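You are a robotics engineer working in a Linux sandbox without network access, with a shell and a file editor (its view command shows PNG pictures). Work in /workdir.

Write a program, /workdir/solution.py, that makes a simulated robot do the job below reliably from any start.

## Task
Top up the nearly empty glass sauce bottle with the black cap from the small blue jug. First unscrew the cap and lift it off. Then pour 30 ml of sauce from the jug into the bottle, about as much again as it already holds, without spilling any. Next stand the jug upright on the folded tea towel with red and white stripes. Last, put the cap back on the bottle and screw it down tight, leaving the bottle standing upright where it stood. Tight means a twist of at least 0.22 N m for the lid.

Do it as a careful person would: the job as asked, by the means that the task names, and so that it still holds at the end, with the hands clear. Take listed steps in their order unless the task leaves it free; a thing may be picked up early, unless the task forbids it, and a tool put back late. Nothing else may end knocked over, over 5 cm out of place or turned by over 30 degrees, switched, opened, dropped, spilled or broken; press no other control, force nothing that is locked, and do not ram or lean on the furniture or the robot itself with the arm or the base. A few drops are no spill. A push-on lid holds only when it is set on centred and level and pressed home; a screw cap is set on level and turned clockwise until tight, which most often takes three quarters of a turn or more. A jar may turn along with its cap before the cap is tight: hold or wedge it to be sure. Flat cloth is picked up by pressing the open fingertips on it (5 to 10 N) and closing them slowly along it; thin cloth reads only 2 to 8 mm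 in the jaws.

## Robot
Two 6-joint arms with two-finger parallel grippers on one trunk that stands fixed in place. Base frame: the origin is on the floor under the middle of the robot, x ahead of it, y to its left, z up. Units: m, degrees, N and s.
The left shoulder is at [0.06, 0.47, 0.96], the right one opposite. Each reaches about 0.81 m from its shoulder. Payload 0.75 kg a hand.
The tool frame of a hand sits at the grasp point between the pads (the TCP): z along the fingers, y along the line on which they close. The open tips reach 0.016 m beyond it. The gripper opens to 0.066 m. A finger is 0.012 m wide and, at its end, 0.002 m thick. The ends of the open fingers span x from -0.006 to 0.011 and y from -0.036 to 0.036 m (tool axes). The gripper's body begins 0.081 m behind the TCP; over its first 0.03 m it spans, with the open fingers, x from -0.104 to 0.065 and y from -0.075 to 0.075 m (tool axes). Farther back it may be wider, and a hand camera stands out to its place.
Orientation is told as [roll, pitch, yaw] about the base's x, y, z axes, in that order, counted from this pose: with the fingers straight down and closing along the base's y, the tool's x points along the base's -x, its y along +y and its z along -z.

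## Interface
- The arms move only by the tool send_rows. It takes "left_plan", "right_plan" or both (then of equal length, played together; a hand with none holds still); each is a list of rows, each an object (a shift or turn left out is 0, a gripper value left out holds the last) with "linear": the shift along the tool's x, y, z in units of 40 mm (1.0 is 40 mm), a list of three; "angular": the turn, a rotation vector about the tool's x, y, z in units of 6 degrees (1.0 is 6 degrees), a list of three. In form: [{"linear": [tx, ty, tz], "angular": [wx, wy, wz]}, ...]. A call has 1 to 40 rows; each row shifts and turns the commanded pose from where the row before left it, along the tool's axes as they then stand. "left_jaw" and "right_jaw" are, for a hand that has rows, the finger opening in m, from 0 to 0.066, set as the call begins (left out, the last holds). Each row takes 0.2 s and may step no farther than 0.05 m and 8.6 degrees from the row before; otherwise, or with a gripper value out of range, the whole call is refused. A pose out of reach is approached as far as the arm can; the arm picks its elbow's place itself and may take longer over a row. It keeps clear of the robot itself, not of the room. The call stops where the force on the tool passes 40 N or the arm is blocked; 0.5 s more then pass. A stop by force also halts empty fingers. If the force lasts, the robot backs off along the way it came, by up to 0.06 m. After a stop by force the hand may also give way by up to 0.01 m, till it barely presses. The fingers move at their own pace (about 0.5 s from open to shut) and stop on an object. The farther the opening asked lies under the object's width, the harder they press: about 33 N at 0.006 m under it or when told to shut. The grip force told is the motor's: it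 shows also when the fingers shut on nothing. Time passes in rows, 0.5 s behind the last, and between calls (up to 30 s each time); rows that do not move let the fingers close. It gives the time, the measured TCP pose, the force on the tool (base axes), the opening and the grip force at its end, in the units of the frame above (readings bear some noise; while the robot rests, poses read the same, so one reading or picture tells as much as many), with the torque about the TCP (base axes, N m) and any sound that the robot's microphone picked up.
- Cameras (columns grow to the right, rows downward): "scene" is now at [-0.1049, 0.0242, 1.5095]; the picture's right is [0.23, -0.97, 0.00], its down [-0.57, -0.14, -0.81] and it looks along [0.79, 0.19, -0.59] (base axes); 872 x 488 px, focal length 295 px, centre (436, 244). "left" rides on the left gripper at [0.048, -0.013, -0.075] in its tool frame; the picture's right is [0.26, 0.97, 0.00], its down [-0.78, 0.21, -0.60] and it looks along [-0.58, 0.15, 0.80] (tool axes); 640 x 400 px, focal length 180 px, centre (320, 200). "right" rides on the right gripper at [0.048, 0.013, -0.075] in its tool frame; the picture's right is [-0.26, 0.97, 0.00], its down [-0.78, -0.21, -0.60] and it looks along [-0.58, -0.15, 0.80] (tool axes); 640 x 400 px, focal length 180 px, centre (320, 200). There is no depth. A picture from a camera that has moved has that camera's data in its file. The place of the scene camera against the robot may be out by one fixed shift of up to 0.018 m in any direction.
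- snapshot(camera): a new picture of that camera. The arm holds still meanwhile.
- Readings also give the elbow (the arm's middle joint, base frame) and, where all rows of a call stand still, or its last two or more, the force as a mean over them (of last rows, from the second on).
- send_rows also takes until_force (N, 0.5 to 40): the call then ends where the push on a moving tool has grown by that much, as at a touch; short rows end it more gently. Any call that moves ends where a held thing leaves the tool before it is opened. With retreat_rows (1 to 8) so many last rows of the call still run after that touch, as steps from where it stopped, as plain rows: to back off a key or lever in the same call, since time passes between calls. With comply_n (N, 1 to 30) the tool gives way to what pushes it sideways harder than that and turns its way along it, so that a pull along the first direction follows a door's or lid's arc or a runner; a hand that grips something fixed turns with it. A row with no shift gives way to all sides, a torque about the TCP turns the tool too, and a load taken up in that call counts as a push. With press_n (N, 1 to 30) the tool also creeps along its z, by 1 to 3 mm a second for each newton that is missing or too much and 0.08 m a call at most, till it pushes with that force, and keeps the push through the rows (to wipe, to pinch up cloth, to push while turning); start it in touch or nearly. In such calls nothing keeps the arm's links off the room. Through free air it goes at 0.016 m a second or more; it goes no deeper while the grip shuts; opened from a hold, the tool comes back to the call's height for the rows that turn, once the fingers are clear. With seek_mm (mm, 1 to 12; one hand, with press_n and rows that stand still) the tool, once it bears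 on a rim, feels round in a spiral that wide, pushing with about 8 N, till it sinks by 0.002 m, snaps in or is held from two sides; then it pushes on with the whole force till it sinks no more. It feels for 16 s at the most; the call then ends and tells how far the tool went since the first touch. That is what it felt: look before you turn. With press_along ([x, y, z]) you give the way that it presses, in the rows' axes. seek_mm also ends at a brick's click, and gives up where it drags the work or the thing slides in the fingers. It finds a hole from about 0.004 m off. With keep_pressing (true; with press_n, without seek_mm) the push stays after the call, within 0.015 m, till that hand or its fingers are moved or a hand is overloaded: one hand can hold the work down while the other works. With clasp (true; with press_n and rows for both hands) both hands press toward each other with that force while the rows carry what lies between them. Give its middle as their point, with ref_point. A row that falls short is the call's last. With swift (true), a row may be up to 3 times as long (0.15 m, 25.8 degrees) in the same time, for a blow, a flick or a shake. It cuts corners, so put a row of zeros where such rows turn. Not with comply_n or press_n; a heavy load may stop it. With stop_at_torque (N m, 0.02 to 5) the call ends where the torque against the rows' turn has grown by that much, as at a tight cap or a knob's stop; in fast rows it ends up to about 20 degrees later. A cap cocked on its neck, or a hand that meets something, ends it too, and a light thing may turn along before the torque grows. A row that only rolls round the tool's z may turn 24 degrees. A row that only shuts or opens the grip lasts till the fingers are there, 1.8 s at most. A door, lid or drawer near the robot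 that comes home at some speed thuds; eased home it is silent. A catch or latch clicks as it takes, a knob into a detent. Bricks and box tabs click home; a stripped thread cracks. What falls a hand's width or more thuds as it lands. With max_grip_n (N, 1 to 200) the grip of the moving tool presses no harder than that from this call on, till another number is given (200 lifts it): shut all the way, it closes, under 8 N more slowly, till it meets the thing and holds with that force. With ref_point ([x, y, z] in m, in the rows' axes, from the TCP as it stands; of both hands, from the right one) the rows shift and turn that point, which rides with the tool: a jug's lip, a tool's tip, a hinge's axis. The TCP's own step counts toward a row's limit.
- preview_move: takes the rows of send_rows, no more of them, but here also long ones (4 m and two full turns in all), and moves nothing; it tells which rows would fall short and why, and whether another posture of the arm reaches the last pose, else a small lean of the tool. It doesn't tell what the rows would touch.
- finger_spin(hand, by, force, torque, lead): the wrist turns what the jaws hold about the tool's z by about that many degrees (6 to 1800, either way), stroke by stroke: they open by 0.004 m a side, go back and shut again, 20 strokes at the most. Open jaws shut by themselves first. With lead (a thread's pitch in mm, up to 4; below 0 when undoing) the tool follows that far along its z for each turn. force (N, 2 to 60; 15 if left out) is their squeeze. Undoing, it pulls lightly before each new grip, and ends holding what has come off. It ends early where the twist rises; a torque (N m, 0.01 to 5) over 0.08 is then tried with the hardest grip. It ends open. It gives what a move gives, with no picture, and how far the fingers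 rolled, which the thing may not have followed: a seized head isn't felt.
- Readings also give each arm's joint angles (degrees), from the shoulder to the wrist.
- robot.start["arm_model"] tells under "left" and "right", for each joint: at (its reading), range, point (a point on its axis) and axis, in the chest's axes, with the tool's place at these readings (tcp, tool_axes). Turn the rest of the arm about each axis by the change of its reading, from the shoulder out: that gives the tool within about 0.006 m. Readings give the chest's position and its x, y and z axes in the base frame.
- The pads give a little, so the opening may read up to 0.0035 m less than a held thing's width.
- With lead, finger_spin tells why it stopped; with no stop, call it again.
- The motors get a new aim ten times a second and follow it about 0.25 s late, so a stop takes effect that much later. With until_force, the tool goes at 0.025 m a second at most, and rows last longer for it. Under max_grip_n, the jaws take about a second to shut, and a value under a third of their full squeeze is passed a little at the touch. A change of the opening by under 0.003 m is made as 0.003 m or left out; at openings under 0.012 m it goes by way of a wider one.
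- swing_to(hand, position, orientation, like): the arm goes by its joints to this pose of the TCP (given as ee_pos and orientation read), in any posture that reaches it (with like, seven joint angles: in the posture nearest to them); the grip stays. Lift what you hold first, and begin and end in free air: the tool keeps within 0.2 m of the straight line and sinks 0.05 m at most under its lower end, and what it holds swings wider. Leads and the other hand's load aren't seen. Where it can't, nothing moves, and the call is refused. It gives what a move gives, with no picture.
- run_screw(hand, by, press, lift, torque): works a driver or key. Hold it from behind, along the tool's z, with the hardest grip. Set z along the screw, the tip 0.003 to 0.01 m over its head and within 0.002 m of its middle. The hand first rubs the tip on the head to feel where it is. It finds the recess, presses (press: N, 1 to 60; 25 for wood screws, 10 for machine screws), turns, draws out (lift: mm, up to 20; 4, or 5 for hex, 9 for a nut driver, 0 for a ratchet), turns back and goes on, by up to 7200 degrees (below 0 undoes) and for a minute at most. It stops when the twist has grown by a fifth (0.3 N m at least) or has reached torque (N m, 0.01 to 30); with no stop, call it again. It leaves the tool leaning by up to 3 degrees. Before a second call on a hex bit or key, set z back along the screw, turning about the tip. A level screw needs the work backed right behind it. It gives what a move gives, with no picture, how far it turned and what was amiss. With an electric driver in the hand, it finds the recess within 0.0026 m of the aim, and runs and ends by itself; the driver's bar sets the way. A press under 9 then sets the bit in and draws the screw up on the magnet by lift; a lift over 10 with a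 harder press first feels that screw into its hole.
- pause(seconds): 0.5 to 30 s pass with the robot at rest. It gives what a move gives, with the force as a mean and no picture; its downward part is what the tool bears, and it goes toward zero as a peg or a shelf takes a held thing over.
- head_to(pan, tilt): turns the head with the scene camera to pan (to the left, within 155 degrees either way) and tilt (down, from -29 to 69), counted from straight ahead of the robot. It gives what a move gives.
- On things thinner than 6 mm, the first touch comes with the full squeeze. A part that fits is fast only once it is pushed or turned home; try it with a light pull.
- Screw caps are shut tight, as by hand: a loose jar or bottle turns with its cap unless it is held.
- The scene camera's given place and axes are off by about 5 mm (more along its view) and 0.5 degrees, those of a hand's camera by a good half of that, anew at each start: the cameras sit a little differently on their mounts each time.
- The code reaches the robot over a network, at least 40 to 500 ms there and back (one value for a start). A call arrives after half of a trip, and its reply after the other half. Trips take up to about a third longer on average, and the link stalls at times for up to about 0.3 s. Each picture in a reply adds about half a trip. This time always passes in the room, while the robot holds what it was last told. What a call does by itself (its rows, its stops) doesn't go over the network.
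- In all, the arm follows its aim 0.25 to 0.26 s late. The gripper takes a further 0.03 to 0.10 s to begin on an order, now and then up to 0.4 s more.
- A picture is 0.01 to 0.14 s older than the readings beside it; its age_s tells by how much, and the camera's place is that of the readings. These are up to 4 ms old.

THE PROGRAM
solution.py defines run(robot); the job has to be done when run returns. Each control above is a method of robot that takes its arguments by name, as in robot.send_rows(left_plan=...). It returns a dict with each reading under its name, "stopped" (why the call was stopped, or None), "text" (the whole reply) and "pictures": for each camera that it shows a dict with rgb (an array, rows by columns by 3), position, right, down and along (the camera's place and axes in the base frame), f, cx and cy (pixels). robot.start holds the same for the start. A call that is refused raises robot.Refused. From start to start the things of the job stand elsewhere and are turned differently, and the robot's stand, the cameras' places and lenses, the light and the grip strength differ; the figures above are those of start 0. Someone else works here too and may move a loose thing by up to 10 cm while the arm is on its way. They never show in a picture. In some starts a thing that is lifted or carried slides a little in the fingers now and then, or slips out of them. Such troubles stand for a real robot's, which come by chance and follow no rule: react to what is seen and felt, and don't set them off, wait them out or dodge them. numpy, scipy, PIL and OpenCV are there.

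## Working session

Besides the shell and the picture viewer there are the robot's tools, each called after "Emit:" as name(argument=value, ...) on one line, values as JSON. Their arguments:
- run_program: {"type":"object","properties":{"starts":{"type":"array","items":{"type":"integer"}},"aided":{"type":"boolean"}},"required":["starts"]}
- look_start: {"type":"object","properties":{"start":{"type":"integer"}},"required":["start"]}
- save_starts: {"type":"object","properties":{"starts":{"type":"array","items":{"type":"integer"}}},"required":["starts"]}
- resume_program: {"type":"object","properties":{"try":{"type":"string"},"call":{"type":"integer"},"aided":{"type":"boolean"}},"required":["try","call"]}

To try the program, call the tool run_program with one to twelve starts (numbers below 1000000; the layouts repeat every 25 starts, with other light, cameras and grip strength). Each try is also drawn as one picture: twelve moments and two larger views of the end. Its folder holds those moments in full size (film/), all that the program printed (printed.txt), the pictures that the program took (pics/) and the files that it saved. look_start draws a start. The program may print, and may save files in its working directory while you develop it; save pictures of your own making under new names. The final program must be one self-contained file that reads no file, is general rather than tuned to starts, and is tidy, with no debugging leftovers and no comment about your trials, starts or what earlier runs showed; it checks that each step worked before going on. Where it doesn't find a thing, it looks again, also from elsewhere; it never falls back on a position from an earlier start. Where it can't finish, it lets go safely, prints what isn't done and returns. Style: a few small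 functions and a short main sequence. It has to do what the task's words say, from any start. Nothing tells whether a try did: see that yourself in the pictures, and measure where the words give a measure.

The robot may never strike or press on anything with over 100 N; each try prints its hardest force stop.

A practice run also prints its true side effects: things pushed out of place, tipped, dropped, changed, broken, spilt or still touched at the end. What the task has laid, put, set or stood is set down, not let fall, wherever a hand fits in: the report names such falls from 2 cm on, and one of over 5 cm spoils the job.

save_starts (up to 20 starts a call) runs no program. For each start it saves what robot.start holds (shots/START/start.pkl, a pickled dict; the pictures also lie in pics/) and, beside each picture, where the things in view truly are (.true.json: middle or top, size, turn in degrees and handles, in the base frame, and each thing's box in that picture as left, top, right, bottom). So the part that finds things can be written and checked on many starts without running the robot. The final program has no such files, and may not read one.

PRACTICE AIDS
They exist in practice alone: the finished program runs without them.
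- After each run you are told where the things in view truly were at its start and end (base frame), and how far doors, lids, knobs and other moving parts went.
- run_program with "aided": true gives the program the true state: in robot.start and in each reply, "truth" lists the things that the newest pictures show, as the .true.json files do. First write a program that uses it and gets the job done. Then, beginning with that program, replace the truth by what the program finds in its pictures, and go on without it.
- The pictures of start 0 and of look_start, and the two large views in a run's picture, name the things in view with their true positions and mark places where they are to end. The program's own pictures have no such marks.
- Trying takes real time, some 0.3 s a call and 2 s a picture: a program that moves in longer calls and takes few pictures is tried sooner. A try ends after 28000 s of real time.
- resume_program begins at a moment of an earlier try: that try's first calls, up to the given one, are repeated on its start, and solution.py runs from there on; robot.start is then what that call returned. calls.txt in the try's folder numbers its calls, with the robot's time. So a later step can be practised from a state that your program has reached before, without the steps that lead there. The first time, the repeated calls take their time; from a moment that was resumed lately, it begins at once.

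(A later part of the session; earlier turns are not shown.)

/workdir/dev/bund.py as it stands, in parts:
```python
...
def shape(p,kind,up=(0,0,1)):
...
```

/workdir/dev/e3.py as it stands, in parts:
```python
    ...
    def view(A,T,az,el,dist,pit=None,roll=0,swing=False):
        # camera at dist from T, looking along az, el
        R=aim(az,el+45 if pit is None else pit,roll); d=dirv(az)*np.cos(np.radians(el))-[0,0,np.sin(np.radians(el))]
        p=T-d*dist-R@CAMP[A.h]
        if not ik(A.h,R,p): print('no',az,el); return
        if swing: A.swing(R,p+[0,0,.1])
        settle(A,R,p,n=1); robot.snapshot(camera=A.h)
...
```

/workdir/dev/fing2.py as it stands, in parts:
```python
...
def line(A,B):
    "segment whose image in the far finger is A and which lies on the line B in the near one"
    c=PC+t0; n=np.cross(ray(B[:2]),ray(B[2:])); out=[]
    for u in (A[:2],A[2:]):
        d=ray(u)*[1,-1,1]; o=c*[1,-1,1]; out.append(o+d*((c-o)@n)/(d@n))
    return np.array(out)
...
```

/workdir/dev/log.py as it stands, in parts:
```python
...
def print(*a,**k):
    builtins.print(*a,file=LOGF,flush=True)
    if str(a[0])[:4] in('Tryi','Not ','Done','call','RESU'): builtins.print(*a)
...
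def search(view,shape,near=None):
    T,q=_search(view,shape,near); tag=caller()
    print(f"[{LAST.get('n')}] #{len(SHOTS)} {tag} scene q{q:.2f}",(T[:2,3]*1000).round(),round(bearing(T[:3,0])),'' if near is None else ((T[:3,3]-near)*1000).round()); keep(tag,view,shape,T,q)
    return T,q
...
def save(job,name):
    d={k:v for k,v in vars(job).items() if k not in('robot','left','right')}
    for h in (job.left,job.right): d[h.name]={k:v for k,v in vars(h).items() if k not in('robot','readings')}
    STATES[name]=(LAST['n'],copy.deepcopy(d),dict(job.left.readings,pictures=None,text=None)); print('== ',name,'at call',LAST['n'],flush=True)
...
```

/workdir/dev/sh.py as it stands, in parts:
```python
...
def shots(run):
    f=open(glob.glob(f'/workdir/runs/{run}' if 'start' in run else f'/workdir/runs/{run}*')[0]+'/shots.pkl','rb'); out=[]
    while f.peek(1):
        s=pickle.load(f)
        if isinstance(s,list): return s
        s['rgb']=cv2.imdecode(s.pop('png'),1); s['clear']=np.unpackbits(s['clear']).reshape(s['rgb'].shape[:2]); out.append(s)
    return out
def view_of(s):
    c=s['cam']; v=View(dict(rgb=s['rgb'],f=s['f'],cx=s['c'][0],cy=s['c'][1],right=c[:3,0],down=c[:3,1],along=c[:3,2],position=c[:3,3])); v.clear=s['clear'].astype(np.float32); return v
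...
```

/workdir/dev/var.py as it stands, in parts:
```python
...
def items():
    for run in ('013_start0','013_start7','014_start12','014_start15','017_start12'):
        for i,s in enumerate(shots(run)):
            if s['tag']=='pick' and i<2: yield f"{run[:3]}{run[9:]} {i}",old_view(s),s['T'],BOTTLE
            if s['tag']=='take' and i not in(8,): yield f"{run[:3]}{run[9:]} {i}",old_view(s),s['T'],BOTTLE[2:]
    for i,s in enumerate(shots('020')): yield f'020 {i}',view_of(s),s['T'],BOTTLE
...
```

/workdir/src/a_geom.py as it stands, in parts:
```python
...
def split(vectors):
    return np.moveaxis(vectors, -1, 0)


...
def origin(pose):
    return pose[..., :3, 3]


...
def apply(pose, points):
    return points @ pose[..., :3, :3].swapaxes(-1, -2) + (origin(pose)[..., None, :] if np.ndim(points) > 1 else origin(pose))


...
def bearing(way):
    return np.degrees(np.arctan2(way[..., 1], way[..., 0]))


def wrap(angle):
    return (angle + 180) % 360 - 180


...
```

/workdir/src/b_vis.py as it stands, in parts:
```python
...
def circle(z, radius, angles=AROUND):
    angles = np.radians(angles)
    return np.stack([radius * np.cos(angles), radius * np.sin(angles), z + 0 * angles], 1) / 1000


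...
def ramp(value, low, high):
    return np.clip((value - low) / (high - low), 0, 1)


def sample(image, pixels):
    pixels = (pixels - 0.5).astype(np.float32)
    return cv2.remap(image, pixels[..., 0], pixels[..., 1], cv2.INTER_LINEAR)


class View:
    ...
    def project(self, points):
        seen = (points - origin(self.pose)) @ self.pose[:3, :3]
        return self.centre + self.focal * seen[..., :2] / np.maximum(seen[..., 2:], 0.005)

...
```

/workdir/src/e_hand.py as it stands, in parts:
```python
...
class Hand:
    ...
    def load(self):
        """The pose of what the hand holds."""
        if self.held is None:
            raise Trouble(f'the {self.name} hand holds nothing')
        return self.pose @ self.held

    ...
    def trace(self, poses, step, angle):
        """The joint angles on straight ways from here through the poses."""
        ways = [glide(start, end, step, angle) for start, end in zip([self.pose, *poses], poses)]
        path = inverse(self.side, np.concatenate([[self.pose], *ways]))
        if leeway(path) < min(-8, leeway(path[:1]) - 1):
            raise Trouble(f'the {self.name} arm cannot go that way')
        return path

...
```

```bash
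cd /workdir/runs; for s in 0 34 15 16 21; do echo "#### $s"; grep "==  pour" -A11 032_start$s/log.txt | cut -c1-170; done
```

```text
#### 0
==  pour at call 92
[93] #22 pour/fetch_jug/seek scene q0.51 [531. 108.] 4 
plan take the jug's handle [1] 0.58
[96] #23 pour/fetch_jug/grasp/approach q0.55 [  0   0 -17] [-1  0  1] 
[98] #24 pour/fetch_jug/grasp q0.44 [-2 13  6] [ 1  1 -1] 
[100] #25 pour/fetch_jug/grasp q0.33 [2 0 1] [-1 -1  3] 
[102] pour/fetch_jug/grasp right grip 0.0088 hot s[319  73 999]y15.0t0 cream[534 111 965]y-176.0t0 lid[ 299  468 1152]y-81.0t1
[103] pour/fetch_jug/lift_off/climb/follow/send ['stopped in row 14 (right hand): the force on the tool passed its limit at 40 N (the readings are from after the stop); t
Trying to pour 30 ml into the bottle: the right hand was stopped: stopped in row 14 (right hand): the force on the tool passed its limit at 40 N (the readings are from af
==  pour at call 103
[104] pour/fetch_jug/park/hoist/climb/follow/send ['stopped in row 8 (right hand): the force on the tool passed its limit at 40 N (the readings are from after the stop); 
Trying to pour 30 ml into the bottle: the right hand was stopped: stopped in row 8 (right hand): the force on the tool passed its limit at 40 N (the readings are from aft
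==  pour at call 104
[105] pour/fetch_jug/park/hoist/climb/follow/send ['stopped in row 5 (right hand): the force on the tool passed its limit at 40 N (the readings are from after the stop); 
Trying to pour 30 ml into the bottle: the right hand was stopped: stopped in row 5 (right hand): the force on the tool passed its limit at 40 N (the readings are from aft
[106] give_up/put_down/hoist/climb/follow/send ['stopped in row 5 (right hand): the force on the tool passed its limit at 40 N (the readings are from after the stop); the
plan put a thing down [array([0.38, 0.12]), -120] 0.23
[118] give_up/put_down/set_down/lower {} [ 3  3  3  4  3  3  4  9 14] [-10.8, 13.0, 13.7]
[120] give_up/put_down/set_down/lower/let_go left grip 0.0482 hot s[319  73 999]y15.0t0 cream[520  97 970]y-178.0t8 lid[400 131 923]y-19.0t0
Not done: pour 30 ml into the bottle; stand the jug on the towel; put the cap back on and screw it tight; stand the bottle where it stood
calls 123 clock 417.9 real 2769 {'snapshot': 328.4, 'send_rows': 2301.1} cpu 101 MB 235 03:41:25
#### 34
==  pour at call 103
[104] #22 pour/fetch_jug/seek scene q0.54 [480.  81.] 144 
plan take the jug's handle [-1] 0.48
[107] #23 pour/fetch_jug/grasp/approach q0.58 [5 0 0] [ 0 -1  5] 
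[109] #24 pour/fetch_jug/grasp q0.43 [2 2 1] [-1 -1 -6] 
[114] #25 pour/fetch_jug/grasp q0.40 [0 0 0] [ 0  0 -1] 
[118] pour/fetch_jug/grasp right grip 0.0088 hot s[394   1 999]y-67.0t0 cream[515  74 965]y-35.0t0 lid[ 299  473 1146]y164.0t3
[120] #26 pour/fetch_jug/lift_off/check q0.31 [ 4  1 -1] [ 5  4 -3] 
[121] pour/fetch_jug/park/hoist/climb/follow/send ['stopped in row 7 (right hand): the force on the tool passed its limit at 40 N (the readings are from after the stop); 
Trying to pour 30 ml into the bottle: the right hand was stopped: stopped in row 7 (right hand): the force on the tool passed its limit at 40 N (the readings are from aft
==  pour at call 121
[122] pour/fetch_jug/park/hoist/climb/follow/send ['stopped in row 6 (right hand): the force on the tool passed its limit at 40 N (the readings are from after the stop); 
Trying to pour 30 ml into the bottle: the right hand was stopped: stopped in row 6 (right hand): the force on the tool passed its limit at 40 N (the readings are from aft
==  pour at call 122
[123] pour/fetch_jug/park/hoist/climb/follow/send ['stopped in row 6 (right hand): the force on the tool passed its limit at 40 N (the readings are from after the stop); 
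Trying to pour 30 ml into the bottle: the right hand was stopped: stopped in row 6 (right hand): the force on the tool passed its limit at 40 N (the readings are from aft
[124] give_up/put_down/hoist/climb/follow/send ['stopped in row 5 (right hand): the force on the tool passed its limit at 40 N (the readings are from after the stop); the
plan put a thing down [array([0.38, 0.12]), 105] 0.34
[135] give_up/put_down/set_down/lower {} [0 1 1 0 1 0 4 9] [-14.1, 13.4, 9.3]
[137] give_up/put_down/set_down/lower/let_go left grip 0.0484 hot s[394   1 999]y-67.0t0 cream[493  59 968]y-33.0t8 lid[413 125 923]y88.0t0
Not done: pour 30 ml into the bottle; stand the jug on the towel; put the cap back on and screw it tight; stand the bottle where it stood
calls 140 clock 426.1 real 2778 {'snapshot': 228.8, 'send_rows': 2407.2} cpu 104 MB 242 03:42:33
#### 15
==  pour at call 101
[102] #22 pour/fetch_jug/seek scene q0.52 [552.  84.] 0 
plan take the jug's handle [1] 0.35
[105] #23 pour/fetch_jug/grasp/approach q0.54 [16  4  5] [-2  0 -2] 
[108] #24 pour/fetch_jug/grasp q0.42 [-4 -7 -1] [ 1  1 -4] 
[110] #25 pour/fetch_jug/grasp q0.29 [-2 -1  1] [0 0 5] 
[115] pour/fetch_jug/grasp right grip 0.0094 hot s[359  75 999]y63.0t0 cream[548  92 965]y179.0t0 lid[ 299  471 1154]y1.0t2
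[117] #26 pour/fetch_jug/lift_off/check q0.33 [ 2  0 -2] [3 2 0] 
[118] pour/fetch_jug/park/hoist/climb/follow/send ['stopped in row 7 (right hand): the force on the tool passed its limit at 40 N (the readings are from after the stop); 
Trying to pour 30 ml into the bottle: the right hand was stopped: stopped in row 7 (right hand): the force on the tool passed its limit at 40 N (the readings are from aft
==  pour at call 118
[119] pour/fetch_jug/park/hoist/climb/follow/send ['stopped in row 6 (right hand): the force on the tool passed its limit at 40 N (the readings are from after the stop); 
Trying to pour 30 ml into the bottle: the right hand was stopped: stopped in row 6 (right hand): the force on the tool passed its limit at 40 N (the readings are from aft
==  pour at call 119
[120] pour/fetch_jug/park/hoist/climb/follow/send ['stopped in row 6 (right hand): the force on the tool passed its limit at 40 N (the readings are from after the stop); 
Trying to pour 30 ml into the bottle: the right hand was stopped: stopped in row 6 (right hand): the force on the tool passed its limit at 40 N (the readings are from aft
[121] give_up/put_down/hoist/climb/follow/send ['stopped in row 6 (right hand): the force on the tool passed its limit at 40 N (the readings are from after the stop); the
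plan put a thing down [array([0.4 , 0.16]), -90] 0.41
[135] give_up/put_down/set_down/lower {} [ 3  3  3  3  2  2  4  3  3  6 11] [-15.0, 11.6, 7.7]
[137] give_up/put_down/set_down/lower/let_go left grip 0.0479 hot s[359  75 999]y63.0t0 cream[525  72 973]y177.0t13 lid[434 155 923]y90.0t0
Not done: pour 30 ml into the bottle; stand the jug on the towel; put the cap back on and screw it tight; stand the bottle where it stood
calls 140 clock 387.2 real 2570 {'snapshot': 222.0, 'send_rows': 2226.8} cpu 94 MB 243 03:41:29
#### 16
==  pour at call 125
[126] #29 pour/fetch_jug/seek scene q0.52 [559.  68.] 15 
plan take the jug's handle [1] 0.52
[129] #30 pour/fetch_jug/grasp/approach q0.59 [ -8  -1 -18] [-5  2  2] 
[134] #31 pour/fetch_jug/grasp q0.41 [-4 10  7] [ 0 -1  0] 
[137] #32 pour/fetch_jug/grasp q0.34 [1 1 2] [ 0 -1  5] 
[142] pour/fetch_jug/grasp right grip 0.0094 hot s[322  65 999]y10.0t0 cream[562  57 965]y-164.0t2 lid[ 295  471 1158]y-61.0t5
[143] pour/fetch_jug/lift_off/climb/follow/send ['stopped in row 14 (right hand): the force on the tool passed its limit at 40 N (the readings are from after the stop); t
Trying to pour 30 ml into the bottle: the right hand was stopped: stopped in row 14 (right hand): the force on the tool passed its limit at 40 N (the readings are from af
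==  pour at call 143
[144] pour/fetch_jug/park/hoist/climb/follow/send ['stopped in row 6 (right hand): the force on the tool passed its limit at 40 N (the readings are from after the stop); 
Trying to pour 30 ml into the bottle: the right hand was stopped: stopped in row 6 (right hand): the force on the tool passed its limit at 40 N (the readings are from aft
==  pour at call 144
[145] pour/fetch_jug/park/hoist/climb/follow/send ['stopped in row 6 (right hand): the force on the tool passed its limit at 40 N (the readings are from after the stop); 
Trying to pour 30 ml into the bottle: the right hand was stopped: stopped in row 6 (right hand): the force on the tool passed its limit at 40 N (the readings are from aft
[146] give_up/put_down/hoist/climb/follow/send ['stopped in row 6 (right hand): the force on the tool passed its limit at 40 N (the readings are from after the stop); the
plan put a thing down [array([0.38, 0.16]), 120] 0.64
[161] give_up/put_down/set_down/lower {} [ 8  8  9  9  9  9  9 10  9 11 16 20] [-13.6, 14.4, 13.0]
[163] give_up/put_down/set_down/lower/let_go left grip 0.048 hot s[322  65 999]y10.0t0 cream[548  47 971]y-165.0t9 lid[411 153 923]y-109.0t0
Not done: pour 30 ml into the bottle; stand the jug on the towel; put the cap back on and screw it tight; stand the bottle where it stood
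calls 166 clock 503.1 real 3122 {'snapshot': 282.7, 'send_rows': 2657.3} cpu 138 MB 241 03:40:25
#### 21
==  pour at call 103
[104] #22 pour/fetch_jug/seek scene q0.61 [452. 176.] 1 
plan take the jug's handle [1] 0.42
[107] #23 pour/fetch_jug/grasp/approach q0.56 [  7 -13   1] [ 1  3 -2] 
[109] #24 pour/fetch_jug/grasp q0.42 [ 4 -1  3] [-1  1  0] 
[111] #25 pour/fetch_jug/grasp q0.33 [ 1 -2  2] [0 0 4] 
[114] pour/fetch_jug/grasp right grip 0.0088 hot s[ 434 -126  999]y7.0t0 cream[447 186 965]y-178.0t0 lid[ 297  477 1152]y-143.0t6
[116] #26 pour/fetch_jug/lift_off/check q0.33 [-1 -3 -3] [-1  2 -2] 
[117] pour/fetch_jug/park/hoist/climb/follow/send ['stopped in row 7 (right hand): the force on the tool passed its limit at 40 N (the readings are from after the stop); 
Trying to pour 30 ml into the bottle: the right hand was stopped: stopped in row 7 (right hand): the force on the tool passed its limit at 40 N (the readings are from aft
==  pour at call 117
[118] pour/fetch_jug/park/hoist/climb/follow/send ['stopped in row 7 (right hand): the force on the tool passed its limit at 40 N (the readings are from after the stop); 
Trying to pour 30 ml into the bottle: the right hand was stopped: stopped in row 7 (right hand): the force on the tool passed its limit at 40 N (the readings are from aft
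==  pour at call 118
[119] pour/fetch_jug/park/hoist/climb/follow/send ['stopped in row 6 (right hand): the force on the tool passed its limit at 40 N (the readings are from after the stop); 
Trying to pour 30 ml into the bottle: the right hand was stopped: stopped in row 6 (right hand): the force on the tool passed its limit at 40 N (the readings are from aft
[120] give_up/put_down/hoist/climb/follow/send ['stopped in row 8 (right hand): the force on the tool passed its limit at 40 N (the readings are from after the stop); the
plan put a thing down [array([0.4 , 0.28]), -45] 0.34
[134] give_up/put_down/set_down/lower {} [ 2  2  3  4  3  2  3  3  7 12] [-16.2, 7.8, 15.7]
[136] give_up/put_down/set_down/lower/let_go left grip 0.0486 hot s[ 434 -126  999]y7.0t0 cream[421 155 973]y177.0t15 lid[438 289 923]y-11.0t0
Not done: pour 30 ml into the bottle; stand the jug on the towel; put the cap back on and screw it tight; stand the bottle where it stood
calls 140 clock 402.7 real 2744 {'snapshot': 172.3, 'send_rows': 2446.8} cpu 95 MB 243 03:40:25
```

```bash
cd /workdir/runs; for s in 3 6 7 10 12 47 39; do echo "#### $s $(grep -m1 'plan pour' 032_start$s/log.txt)"; awk '/==  pour/{n++} /gauge/{ if(n!=l){printf "\n"; l=n}; printf "%s/%s ", substr($6,1,2), $4}' 032_start$s/log.txt; echo; done; cat ../dev/sh.py
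```

```text
#### 3 plan pour [90, 90, 0, 5] 0.16

30/18.4 33/18.6 37/19.0 40/17.6 44/18.2 47/17.8 51/19.6 54/22.6 58/30.8 61/35.0 63/34.4 65/34.8 67/35.0 68/34.6 70/33.4 73/34.6 75/34.6 77/34.2 79/33.8 81/34.2 83/34.0 86/34.6 88/34.8 
30/35.8 31/35.4 33/35.8 35/37.0 36/37.0 38/34.0 40/33.6 43/37.4 44/32.6 48/36.2 49/33.6 52/34.8 55/35.4 57/34.8 59/34.4 62/36.0 64/33.4 67/33.0 70/34.6 72/33.6 75/33.4 78/37.0 80/34.4 82/34.6 85/36.2 86/33.4 
#### 6 plan pour [105, 60, 1, 38] 0.35

30/23.2 33/23.8 37/23.8 40/24.2 44/23.8 47/24.2 51/26.2 54/29.6 58/30.0 61/30.0 65/30.0 68/30.2 72/30.4 75/29.6 79/28.8 82/29.8 86/28.8 
#### 7 plan pour [105, 90, 1, 38] 0.54

30/23.2 33/23.2 37/23.6 40/22.8 44/22.6 47/23.6 51/25.0 54/30.8 58/34.0 61/33.4 65/33.8 68/32.2 72/32.2 75/33.4 79/33.6 82/31.8 86/32.8 
30/33.8 33/34.6 37/34.4 40/34.2 44/34.4 47/34.2 51/34.4 54/34.2 58/34.0 61/33.4 65/34.0 68/33.6 72/34.0 75/34.0 79/33.4 82/34.2 86/34.0 
30/31.2 33/33.0 37/33.2 40/33.2 44/33.2 47/32.4 51/32.4 54/33.4 58/32.8 61/33.0 65/32.4 68/32.8 72/33.0 75/33.0 79/32.8 82/32.8 86/32.4 
#### 10 plan pour [105, 75, 1, 38] 0.54

30/20.4 33/20.8 37/21.0 40/21.4 44/22.6 47/25.6 51/28.8 54/31.8 58/31.6 61/31.4 65/30.2 68/31.8 72/31.2 75/30.8 79/30.6 82/31.0 86/28.6 
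30/31.2 33/31.2 37/31.0 40/30.8 44/30.2 47/30.4 51/30.0 54/29.8 58/30.8 61/30.4 65/30.2 68/30.6 72/30.2 75/30.4 79/30.2 82/30.6 86/30.4 
#### 12 plan pour [105, 105, 0, 5] 0.3

30/22.0 33/23.6 37/23.4 40/23.2 44/23.6 47/25.4 51/25.6 54/30.0 58/30.4 61/30.4 65/30.6 68/30.0 72/29.4 75/29.8 79/29.8 82/30.2 86/29.6 
30/27.2 33/26.6 37/26.4 40/26.4 44/26.6 47/26.6 51/26.8 54/26.6 58/26.6 61/26.8 65/26.6 68/26.6 72/26.8 75/26.4 79/26.8 82/26.6 86/26.4 
30/27.0 33/27.4 37/27.2 40/27.8 44/27.6 47/27.6 51/27.0 54/27.2 58/27.2 61/27.4 65/27.4 68/27.4 72/27.6 75/28.0 79/27.8 82/27.6 86/27.8 
#### 47 plan pour [105, 90, 1, 38] 0.62

30/24.6 33/24.4 37/24.2 40/24.2 44/24.0 47/24.6 51/29.4 54/29.6 58/34.4 61/34.8 65/33.2 68/33.4 72/33.6 75/33.6 79/34.4 82/33.6 86/33.4 
30/31.0 33/32.8 37/32.6 40/32.6 44/32.4 47/32.4 51/32.0 54/32.2 58/32.4 61/32.6 65/32.0 68/32.6 72/32.2 75/32.4 79/32.4 82/32.4 86/30.4 
#### 39 plan pour [105, 90, 1, 38] 0.49

30/24.6 33/25.6 37/26.0 40/25.4 44/26.2 47/25.6 51/30.8 54/34.8 58/32.6 61/32.2 65/32.2 68/32.8 72/32.6 75/32.8 79/32.4 82/33.6 86/33.8 
30/33.2 33/34.4 37/33.8 40/34.0 44/33.8 47/33.8 51/33.6 54/33.6 58/33.8 61/34.6 65/34.2 68/33.4 72/34.2 75/33.8 79/33.8 82/33.8 86/34.2 
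from S import *
import sys
def shots(run):
    f=open(glob.glob(f'/workdir/runs/{run}' if 'start' in run else f'/workdir/runs/{run}*')[0]+'/shots.pkl','rb'); out=[]
    while f.peek(1):
        s=pickle.load(f)
        if isinstance(s,list): return s
        s['rgb']=cv2.imdecode(s.pop('png'),1); s['clear']=np.unpackbits(s['clear']).reshape(s['rgb'].shape[:2]); out.append(s)
    return out
def view_of(s):
    c=s['cam']; v=View(dict(rgb=s['rgb'],f=s['f'],cx=s['c'][0],cy=s['c'][1],right=c[:3,0],down=c[:3,1],along=c[:3,2],position=c[:3,3])); v.clear=s['clear'].astype(np.float32); return v
if __name__=='__main__':
    S_=shots(sys.argv[1]); idx=eval(sys.argv[2]) if len(sys.argv)>2 else range(len(S_)); cols=int(sys.argv[3]) if len(sys.argv)>3 else 5; pad=int(sys.argv[4]) if len(sys.argv)>4 else 15
    mont([overlay(view_of(S_[i]),[(S_[i]['shape'],S_[i]['T'])],flip=True,size=(1500//cols,1500//cols*3//4),pad=pad) for i in idx],'/tmp/a.png',cols,labels=[f"{i} {S_[i]['tag']} {S_[i]['q']:.2f}" for i in idx])
```

```bash
cd /workdir/dev; export OMP_NUM_THREADS=1 OPENBLAS_NUM_THREADS=1; cat > ga.py <<'EOF'
from sh import *
def crop(s,size=(150,300)):
    v=view_of(s); T=s['T']; e=apply(inv(T),origin(v.pose)); az=np.radians(bearing(e))
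    # virtual pinhole looking at the bottle's middle, upright
    c=apply(T,[0,0,.085]); z=c-origin(v.pose); d=norm(z); z/=d; x=np.cross(z,[0,0,1]); x/=norm(x); y=np.cross(z,x)
    W,H=size; k=.2/H; uu,vv=np.meshgrid((np.arange(W)-W/2)*k,(np.arange(H)-H/2)*k)
    P=c+uu[...,None]*x+vv[...,None]*y
    im=cv2.remap(s['rgb'],*[(v.project(P)[...,i]-.5).astype(np.float32) for i in(0,1)],cv2.INTER_CUBIC)
    for lv in (24,44):
        p=apply(T,[.022*np.cos(az),.022*np.sin(az),lv/1000])-origin(v.pose); p=p/(p@z)*d; cv2.line(im,(0,int(H/2+p@y/k)),(12,int(H/2+p@y/k)),(0,255,0),1)
    return im
if __name__=='__main__':
    rows=[]
    for r in sys.argv[2:]:
        G=[s for s in shots(r) if s['tag']=='gauge']; rows.append(np.hstack([crop(G[i]) for i in eval(sys.argv[1])]))
    Image.fromarray(np.vstack(rows)).save('/tmp/a.png')
EOF
python3 ga.py "[0,5,6,7,8,9,10,12,14,16]" 032_start7 032_start6 032_start3 032_start12
```

```text
(no output)
```

View /tmp/a.png

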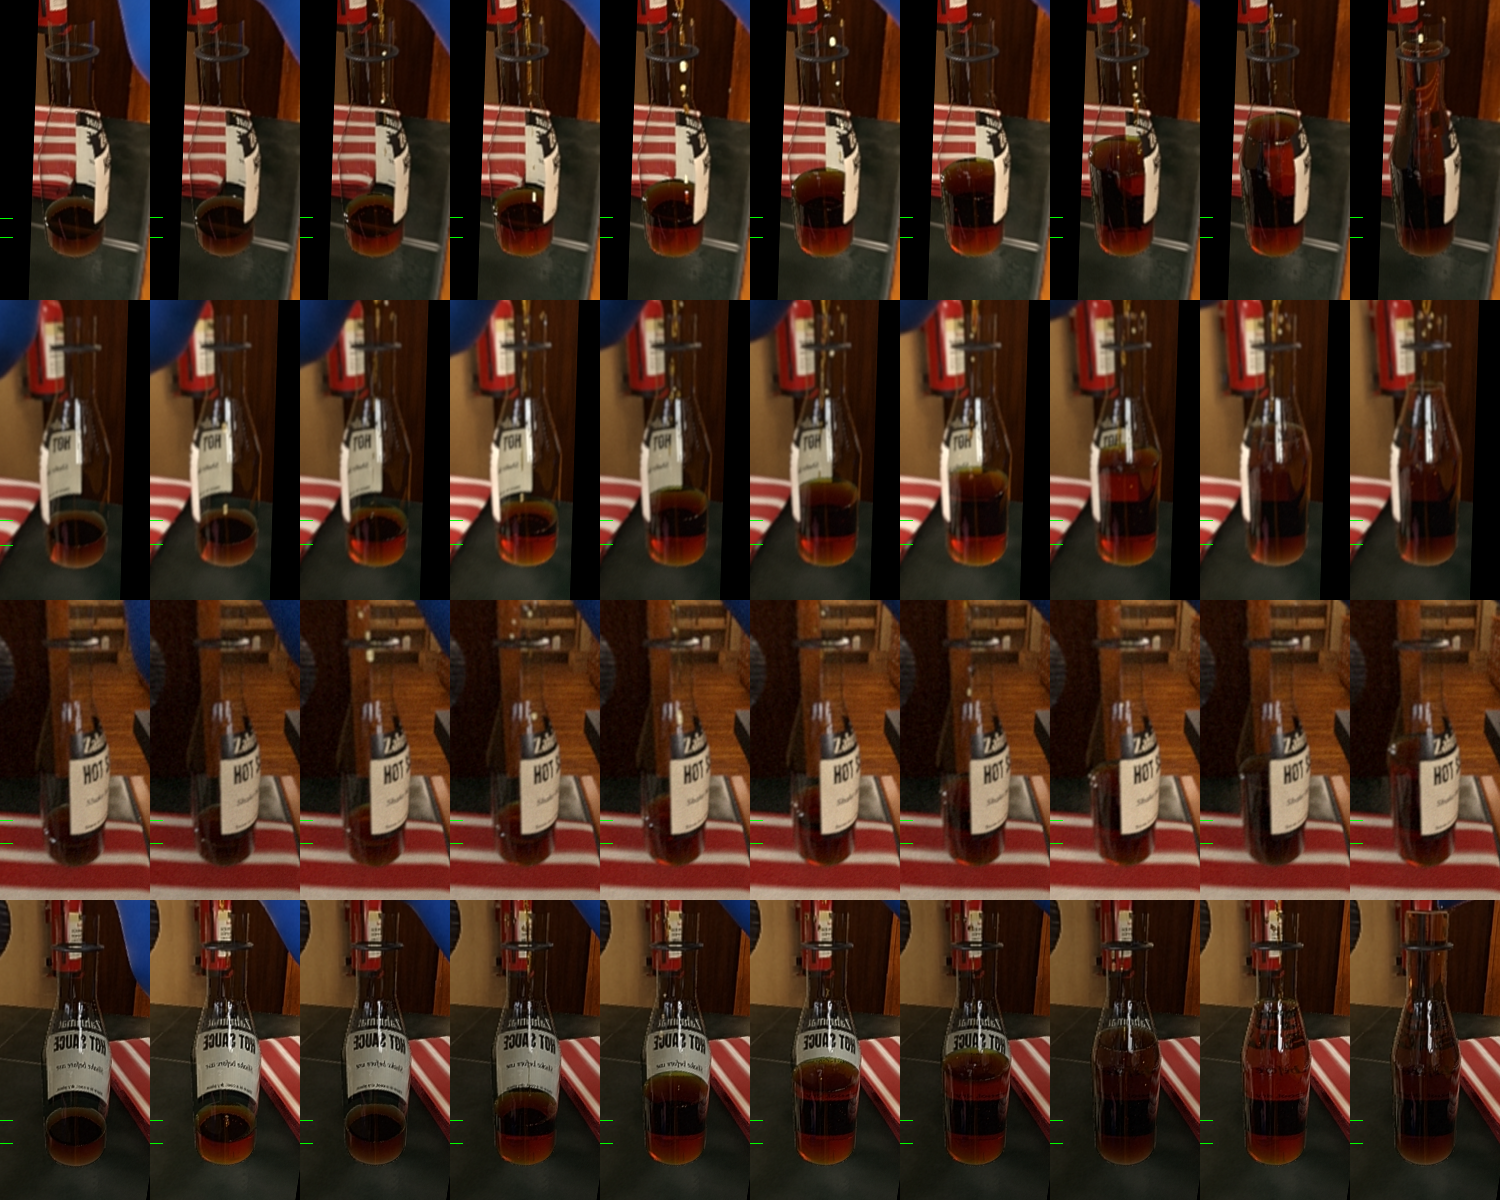

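```bash
cd /workdir/dev; export OMP_NUM_THREADS=1 OPENBLAS_NUM_THREADS=1; cat > gb.py <<'EOF'
from sh import *
import re
D={}
for r in sorted(glob.glob('../runs/032*')):
    name=r.split('/')[-1]; G=[s for s in shots(name) if s['tag']=='gauge']
    L=[l for l in open(r+'/log.txt') if ' gauge ' in l]; tl=[float(re.search(r"'tilt': ([\d.]+)",l).group(1)) for l in L]
    if not G: continue
    n=([i for i in range(1,len(tl)) if tl[i]<tl[i-1]]+[len(tl)])[0]
    T={t['n']:t for t in pickle.load(open(r+'/trace.pkl','rb'))}
    for s,t in zip(G,tl): s['tilt']=t; s['true']=[x for x in s['truth'] if x['name']=='cream jug'][0]['tilt']; s['clock']=T[s['n']]['clock']
    D[name[9:]]=G[:n]; print(name,n,[(s['tilt'],s['true'],round(s['clock']-G[0]['clock'])) for s in G[:n]][4:11])
pickle.dump(D,open('/tmp/gauges.pkl','wb'))
EOF
python3 gb.py; cat > gc.py <<'EOF'
from ga import *
D=pickle.load(open('/tmp/gauges.pkl','rb')); rows=[]
for k,G in D.items():
    ref=cv2.GaussianBlur(crop(G[0]).astype(np.float32),(0,0),1.5)[120:290]
    r=[ref.astype(np.uint8)]
    for i in (3,4,5,6,7,8,9,10,11):
        now=cv2.GaussianBlur(crop(G[i]).astype(np.float32),(0,0),1.5)[120:290]
        r.append(np.clip(128+110*np.log((now+6)/(ref+6)),0,255).astype(np.uint8))
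    r=np.hstack(r); cv2.putText(r,k,(5,20),0,.6,(255,255,0),2); rows.append(r)
Image.fromarray(np.vstack(rows)).save('/tmp/a.png')
EOF
python3 gc.py
```

```text
Traceback (most recent call last):
  File "/workdir/dev/gb.py", line 10, in <module>
    for s,t in zip(G,tl): s['tilt']=t; s['true']=[x for x in s['truth'] if x['name']=='cream jug'][0]['tilt']; s['clock']=T[s['n']]['clock']
                                                                                                                          ~~~~~~~~~^^^^^^^^^
KeyError: 'clock'
Traceback (most recent call last):
  File "/workdir/dev/gc.py", line 2, in <module>
    D=pickle.load(open('/tmp/gauges.pkl','rb')); rows=[]
                  ~~~~^^^^^^^^^^^^^^^^^^^^^^^^
FileNotFoundError: [Errno 2] No such file or directory: '/tmp/gauges.pkl'
```

View /tmp/a.png

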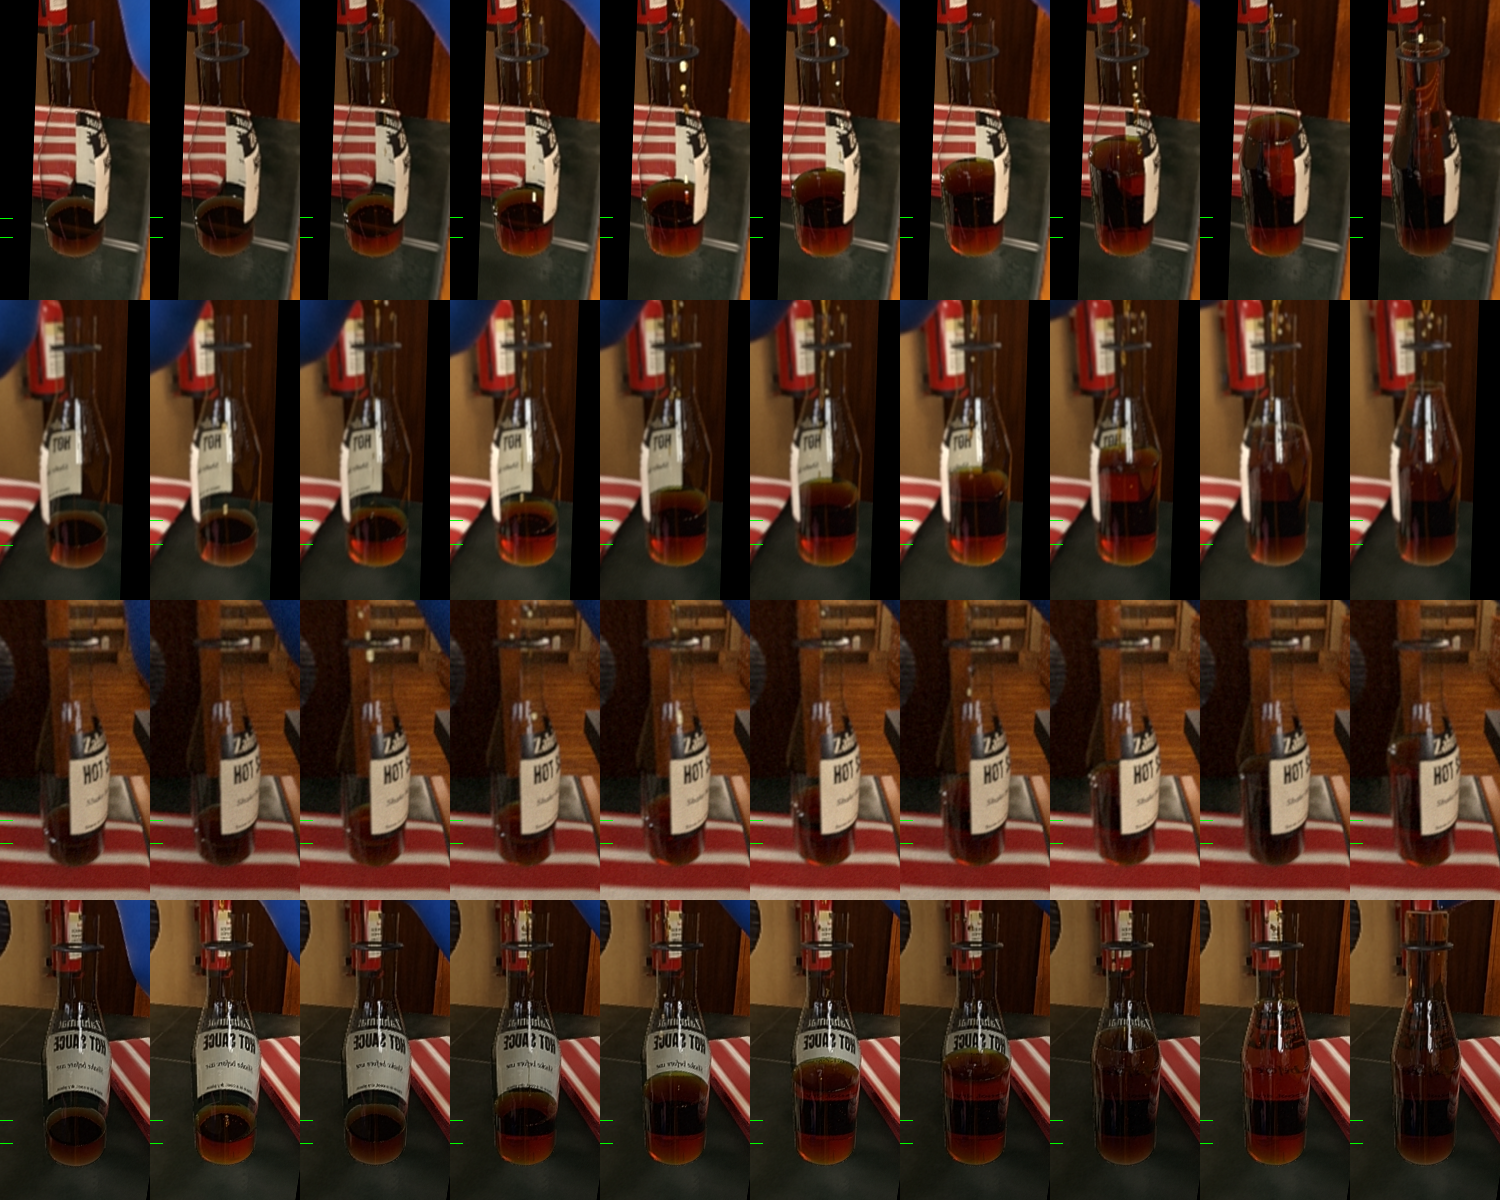

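```bash
cd /workdir/dev; export OMP_NUM_THREADS=1 OPENBLAS_NUM_THREADS=1; sed -i "s/T\[s\['n'\]\]\['clock'\]/T[s['n']-1]['clock']/" gb.py; mv gc.py gd.py; python3 gb.py && python3 gd.py
```

```text
Traceback (most recent call last):
  File "/workdir/dev/gb.py", line 10, in <module>
    for s,t in zip(G,tl): s['tilt']=t; s['true']=[x for x in s['truth'] if x['name']=='cream jug'][0]['tilt']; s['clock']=T[s['n']-1]['clock']
                                                                                                                          ~~~~~~~~~~~^^^^^^^^^
KeyError: 'clock'
```

```bash
cd /workdir/dev; export OMP_NUM_THREADS=1 OPENBLAS_NUM_THREADS=1; sed -i "s/T\[s\['n'\]-1\]\['clock'\]/[T[n]['clock'] for n in range(s['n'],0,-1) if 'clock' in T[n]][0]/" gb.py; python3 gb.py && python3 gd.py
```

```text
032_start10 17 [(44.0, 44, 21), (47.5, 47, 27), (51.0, 51, 31), (54.5, 54, 35), (58.0, 58, 40), (61.5, 61, 45), (65.0, 65, 50)]
032_start12 17 [(44.0, 43, 32), (47.5, 47, 37), (51.0, 51, 47), (54.5, 54, 53), (58.0, 58, 63), (61.5, 62, 74), (65.0, 65, 82)]
032_start3 23 [(44.0, 41, 40), (47.5, 44, 46), (51.0, 47, 51), (54.5, 51, 57), (58.0, 54, 63), (61.5, 58, 70), (63.2, 61, 78)]
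032_start39 17 [(44.0, 43, 25), (47.5, 46, 31), (51.0, 50, 38), (54.5, 54, 43), (58.0, 57, 50), (61.5, 60, 55), (65.0, 64, 61)]
032_start47 17 [(44.0, 44, 31), (47.5, 47, 37), (51.0, 51, 42), (54.5, 55, 50), (58.0, 58, 56), (61.5, 61, 61), (65.0, 65, 68)]
032_start6 17 [(44.0, 42, 32), (47.5, 46, 37), (51.0, 49, 41), (54.5, 52, 46), (58.0, 56, 52), (61.5, 60, 56), (65.0, 63, 61)]
032_start7 17 [(44.0, 43, 24), (47.5, 46, 29), (51.0, 49, 34), (54.5, 53, 38), (58.0, 56, 43), (61.5, 60, 48), (65.0, 63, 54)]
```

View /tmp/a.png

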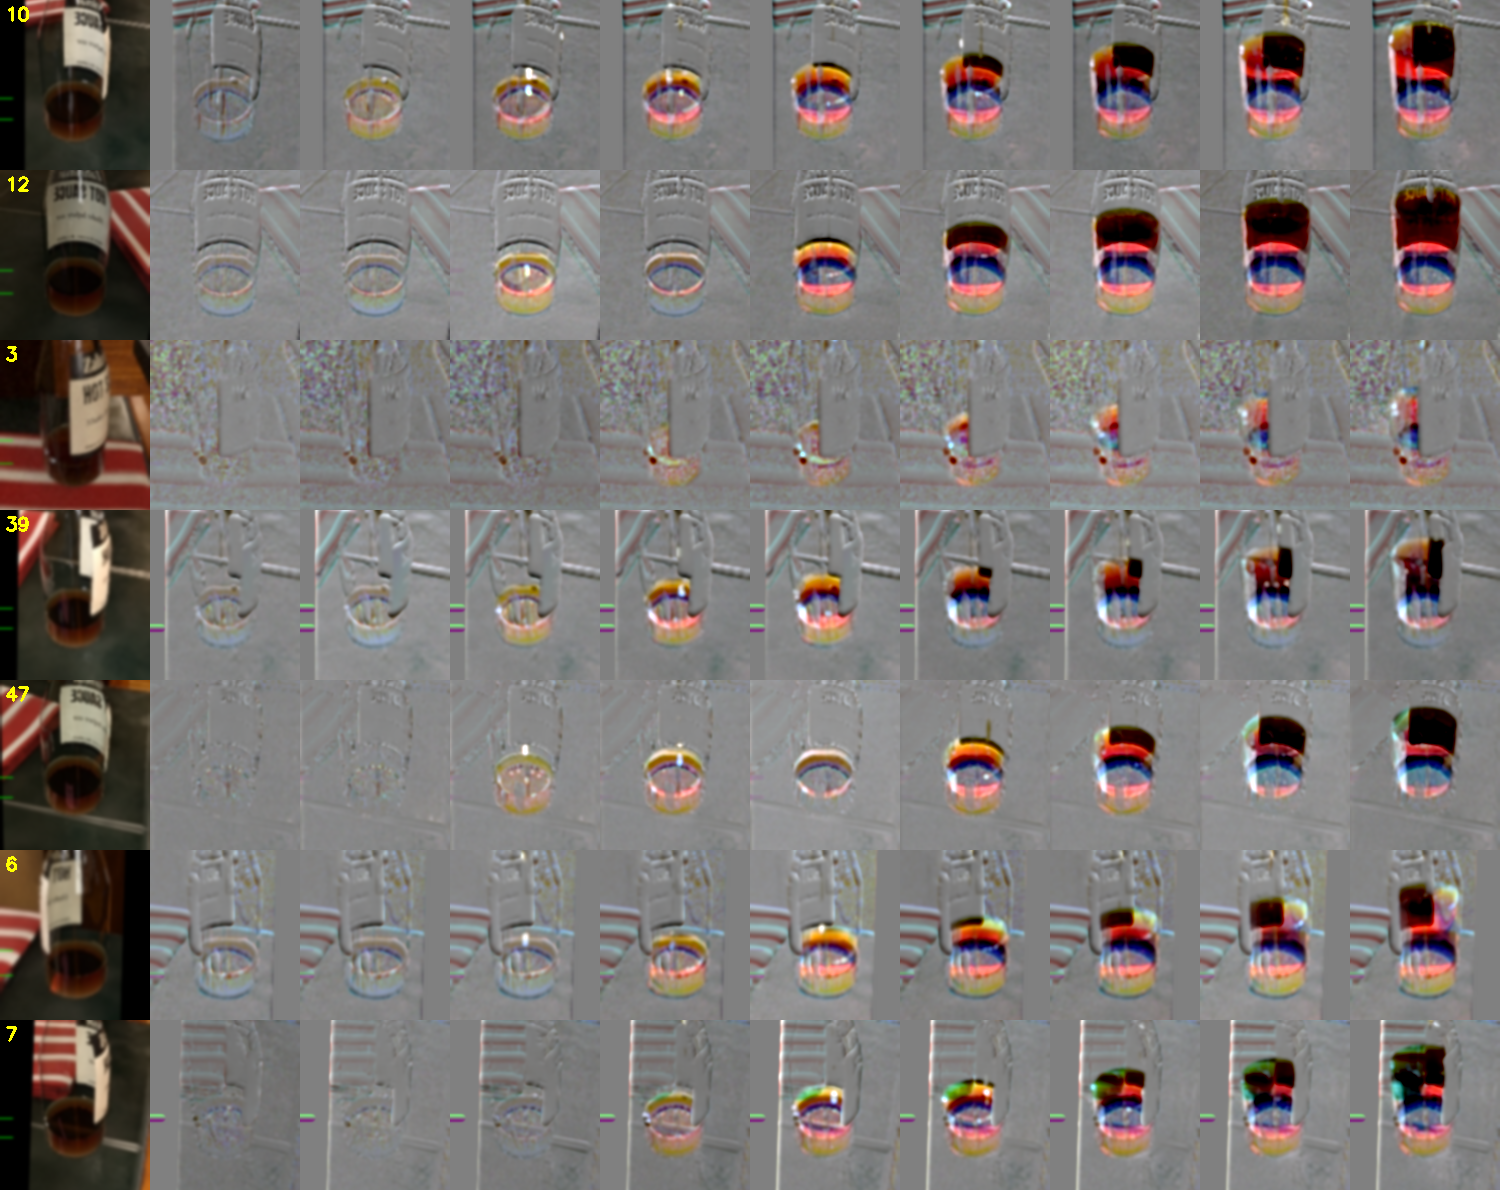

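```bash
cd /workdir/dev; export OMP_NUM_THREADS=1 OPENBLAS_NUM_THREADS=1; cat > ge.py <<'EOF'
from ga import *
D=pickle.load(open('/tmp/gauges.pkl','rb'))
for k,G in D.items():
    v0=view_of(G[0]); c=v0.project(apply(G[0]['T'],[0,0,.07])); x,y=c.astype(int); out=[]
    g=lambda s:np.sqrt(s['rgb'][max(y-30,0):y+30,x-40:x+40].astype(np.float32).mean(2)+4)
    for s in G[1:7]:
        sh=cv2.findTransformECC(g(G[0]),g(s),np.eye(2,3,dtype=np.float32),cv2.MOTION_TRANSLATION)[1][:,2]
        out.append(f"{sh.round(1)}{(view_of(s).project(apply(s['T'],[0,0,.07]))-c).round(1)}")
    e=apply(inv(G[0]['T']),origin(v0.pose))
    print(k,'az',round(bearing(e)),'eye',(e*1000).round(),*out[:4],sep=' ')
EOF
python3 ge.py
```

```text
10 az -125 eye [-105. -148.  196.] [-0.4 -0.2][-0.9  0.2] [-0.7 -0.4][-1.3  0.2] [-0.9 -0.5][-1.7  0.2] [-1.1 -0.6][-2.  -0.5]
12 az -166 eye [-170.  -44.  170.] [ 0.2 -0. ][ 1.5 -0.5] [ 0.3 -0.1][ 1.5 -0.5] [ 0.4 -0.1][ 1.5 -0.5] [ 0.5 -0.1][ 1.8 -0.6]
3 az -69 eye [  61. -157.  164.] [0.1 0.2][0.2 0.5] [0.2 0.3][0.2 0.6] [0.2 0.3][0.2 0.6] [0.2 0.3][0.1 0.9]
39 az -96 eye [ -19. -178.  202.] [-1.2  0.2][-1.9 -0.1] [-1.9  0.2][-2.8  0.1] [-2.4  0.3][-3.3  0.2] [-2.8  0.3][-4.   0.2]
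47 az -132 eye [-119. -131.  207.] [-0.1 -0.2][-0.1 -0. ] [-0.2 -0.2][-0.1 -0.1] [-0.3 -0.2][-0.2 -0.1] [-0.3 -0.3][-0.2 -0.1]
6 az 117 eye [-85. 170. 168.] [ 0.8 -0.3][1.7 0.6] [ 1.1 -0.4][2.2 0.3] [ 1.5 -0.5][2.7 0.1] [ 1.6 -0.4][2.8 0.1]
7 az -103 eye [ -41. -173.  204.] [-0.6  0.1][-0.6 -0.1] [-0.9  0.2][-1.2  0.1] [-1.2  0.2][-1.4  0.1] [-1.5  0.2][-1.6  0.5]
```

```bash
cd /workdir/dev; export OMP_NUM_THREADS=1 OPENBLAS_NUM_THREADS=1; cat > gf.py <<'EOF'
from ga import *
D=pickle.load(open('/tmp/gauges.pkl','rb'))
def soft(view): return cv2.GaussianBlur(view.tone,(0,0),.8)
def wall(view,bottle,levels,arc,slides=0):
    facing=bearing(apply(inv(bottle),origin(view.pose)))
    return view.project(apply(bottle,np.array([circle(level,22,facing+180+arc) for level in levels])))
def register(view,first,bottle):
    points=apply(bottle,np.vstack([circle(z,np.interp(z,[84,134],[27,15])) for z in range(50,156,2)]))
    slides=np.array(list(product(np.arange(-3,3.1,.25),repeat=2)))
    old,new=sample(soft(first),first.project(points)[None]),sample(soft(view),view.project(points)+slides[:,None])
    gain=np.median(old/new,1,keepdims=True)
    mis=np.abs(new*gain-old).mean((1,2)); k=mis.argmin()
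    view.centre=view.centre+slides[k]
    return gain[k,0],slides[k],np.median(norm(new[k]*gain[k]-old[0],axis=1))
def gauge2(view,first,bottle,gain,noise,A=2.0,B=0.12):
    levels=np.arange(24,70,.25); eye=apply(inv(bottle),origin(view.pose))
    sight=np.linspace(-60,60,41); arc=bearing(eye)+180+sight; arc=arc[np.abs(wrap(bearing(eye)-sight))>82]
    points=apply(bottle,np.array([circle(level,21.5,arc) for level in levels]))
    d=norm(sample(soft(view),view.project(points))*gain-sample(soft(first),first.project(points)),axis=2)
    p=ramp(d,A*noise+B,2*(A*noise+B))
    return levels[np.cumsum(p.mean(1)-.4).argmax()],p,d
if __name__=='__main__':
  rows=[]
  for k,G in D.items():
    first=view_of(G[0]); out=[]; ims=[]
    for s in G[1:12]:
        v=view_of(s); gain,sl,noise=register(v,first,G[0]['T']); lv,p,d=gauge2(v,first,G[0]['T'],gain,noise); out.append(f"{s['true']}:{lv:.1f}")
        im=cv2.resize(np.clip(d*100,0,255).astype(np.uint8),(130,184),interpolation=cv2.INTER_NEAREST); im=np.dstack([im]*3); cv2.line(im,(0,int((lv-24)*4)),(130,int((lv-24)*4)),(0,255,0)); im[:,-2:]=(0,0,255); im[-1:]=(0,0,255); ims.append(im[::-1])
    print(k,*out,sl,noise.round(2),p.shape[1]); rows.append(np.hstack(ims))
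  Image.fromarray(np.vstack(rows)).save('/tmp/a.png')
EOF
python3 gf.py
```

```text
10 33:24.0 37:24.0 40:24.0 44:24.0 47:27.8 51:39.5 54:41.5 58:51.0 61:60.2 65:69.8 68:69.8 [1.5 0. ] 0.76 35
12 33:24.0 36:24.0 40:24.0 43:24.0 47:28.2 51:28.2 54:42.5 58:57.0 62:68.8 65:69.8 69:69.8 [-1.25  0.5 ] 0.53 41
3 30:24.0 34:24.0 37:24.0 41:24.0 44:24.0 47:24.0 51:30.5 54:38.2 58:46.5 61:55.8 62:62.2 [ 0.  -0.5] 0.36 16
39 33:24.0 37:24.0 40:24.0 43:24.0 46:24.0 50:32.5 54:39.0 57:48.5 60:55.5 64:65.0 67:69.8 [1.  0.5] 0.55 25
47 34:24.0 37:24.0 41:24.0 44:24.0 47:29.8 51:34.2 55:33.0 58:47.8 61:58.2 65:67.5 68:69.8 [0. 0.] 0.37 37
6 32:24.0 35:24.0 39:24.0 42:24.0 46:24.0 49:28.0 52:38.5 56:44.8 60:52.5 63:61.5 66:69.8 [-1.75 -0.5 ] 0.35 32
7 33:24.0 36:24.0 39:24.0 43:24.0 46:24.0 49:30.2 53:39.8 56:44.5 60:55.2 63:64.2 67:69.8 [ 0.75 -0.25] 0.51 28/workdir/dev/gf.py:11: RuntimeWarning: divide by zero encountered in divide
  gain=np.median(old/new,1,keepdims=True)
```

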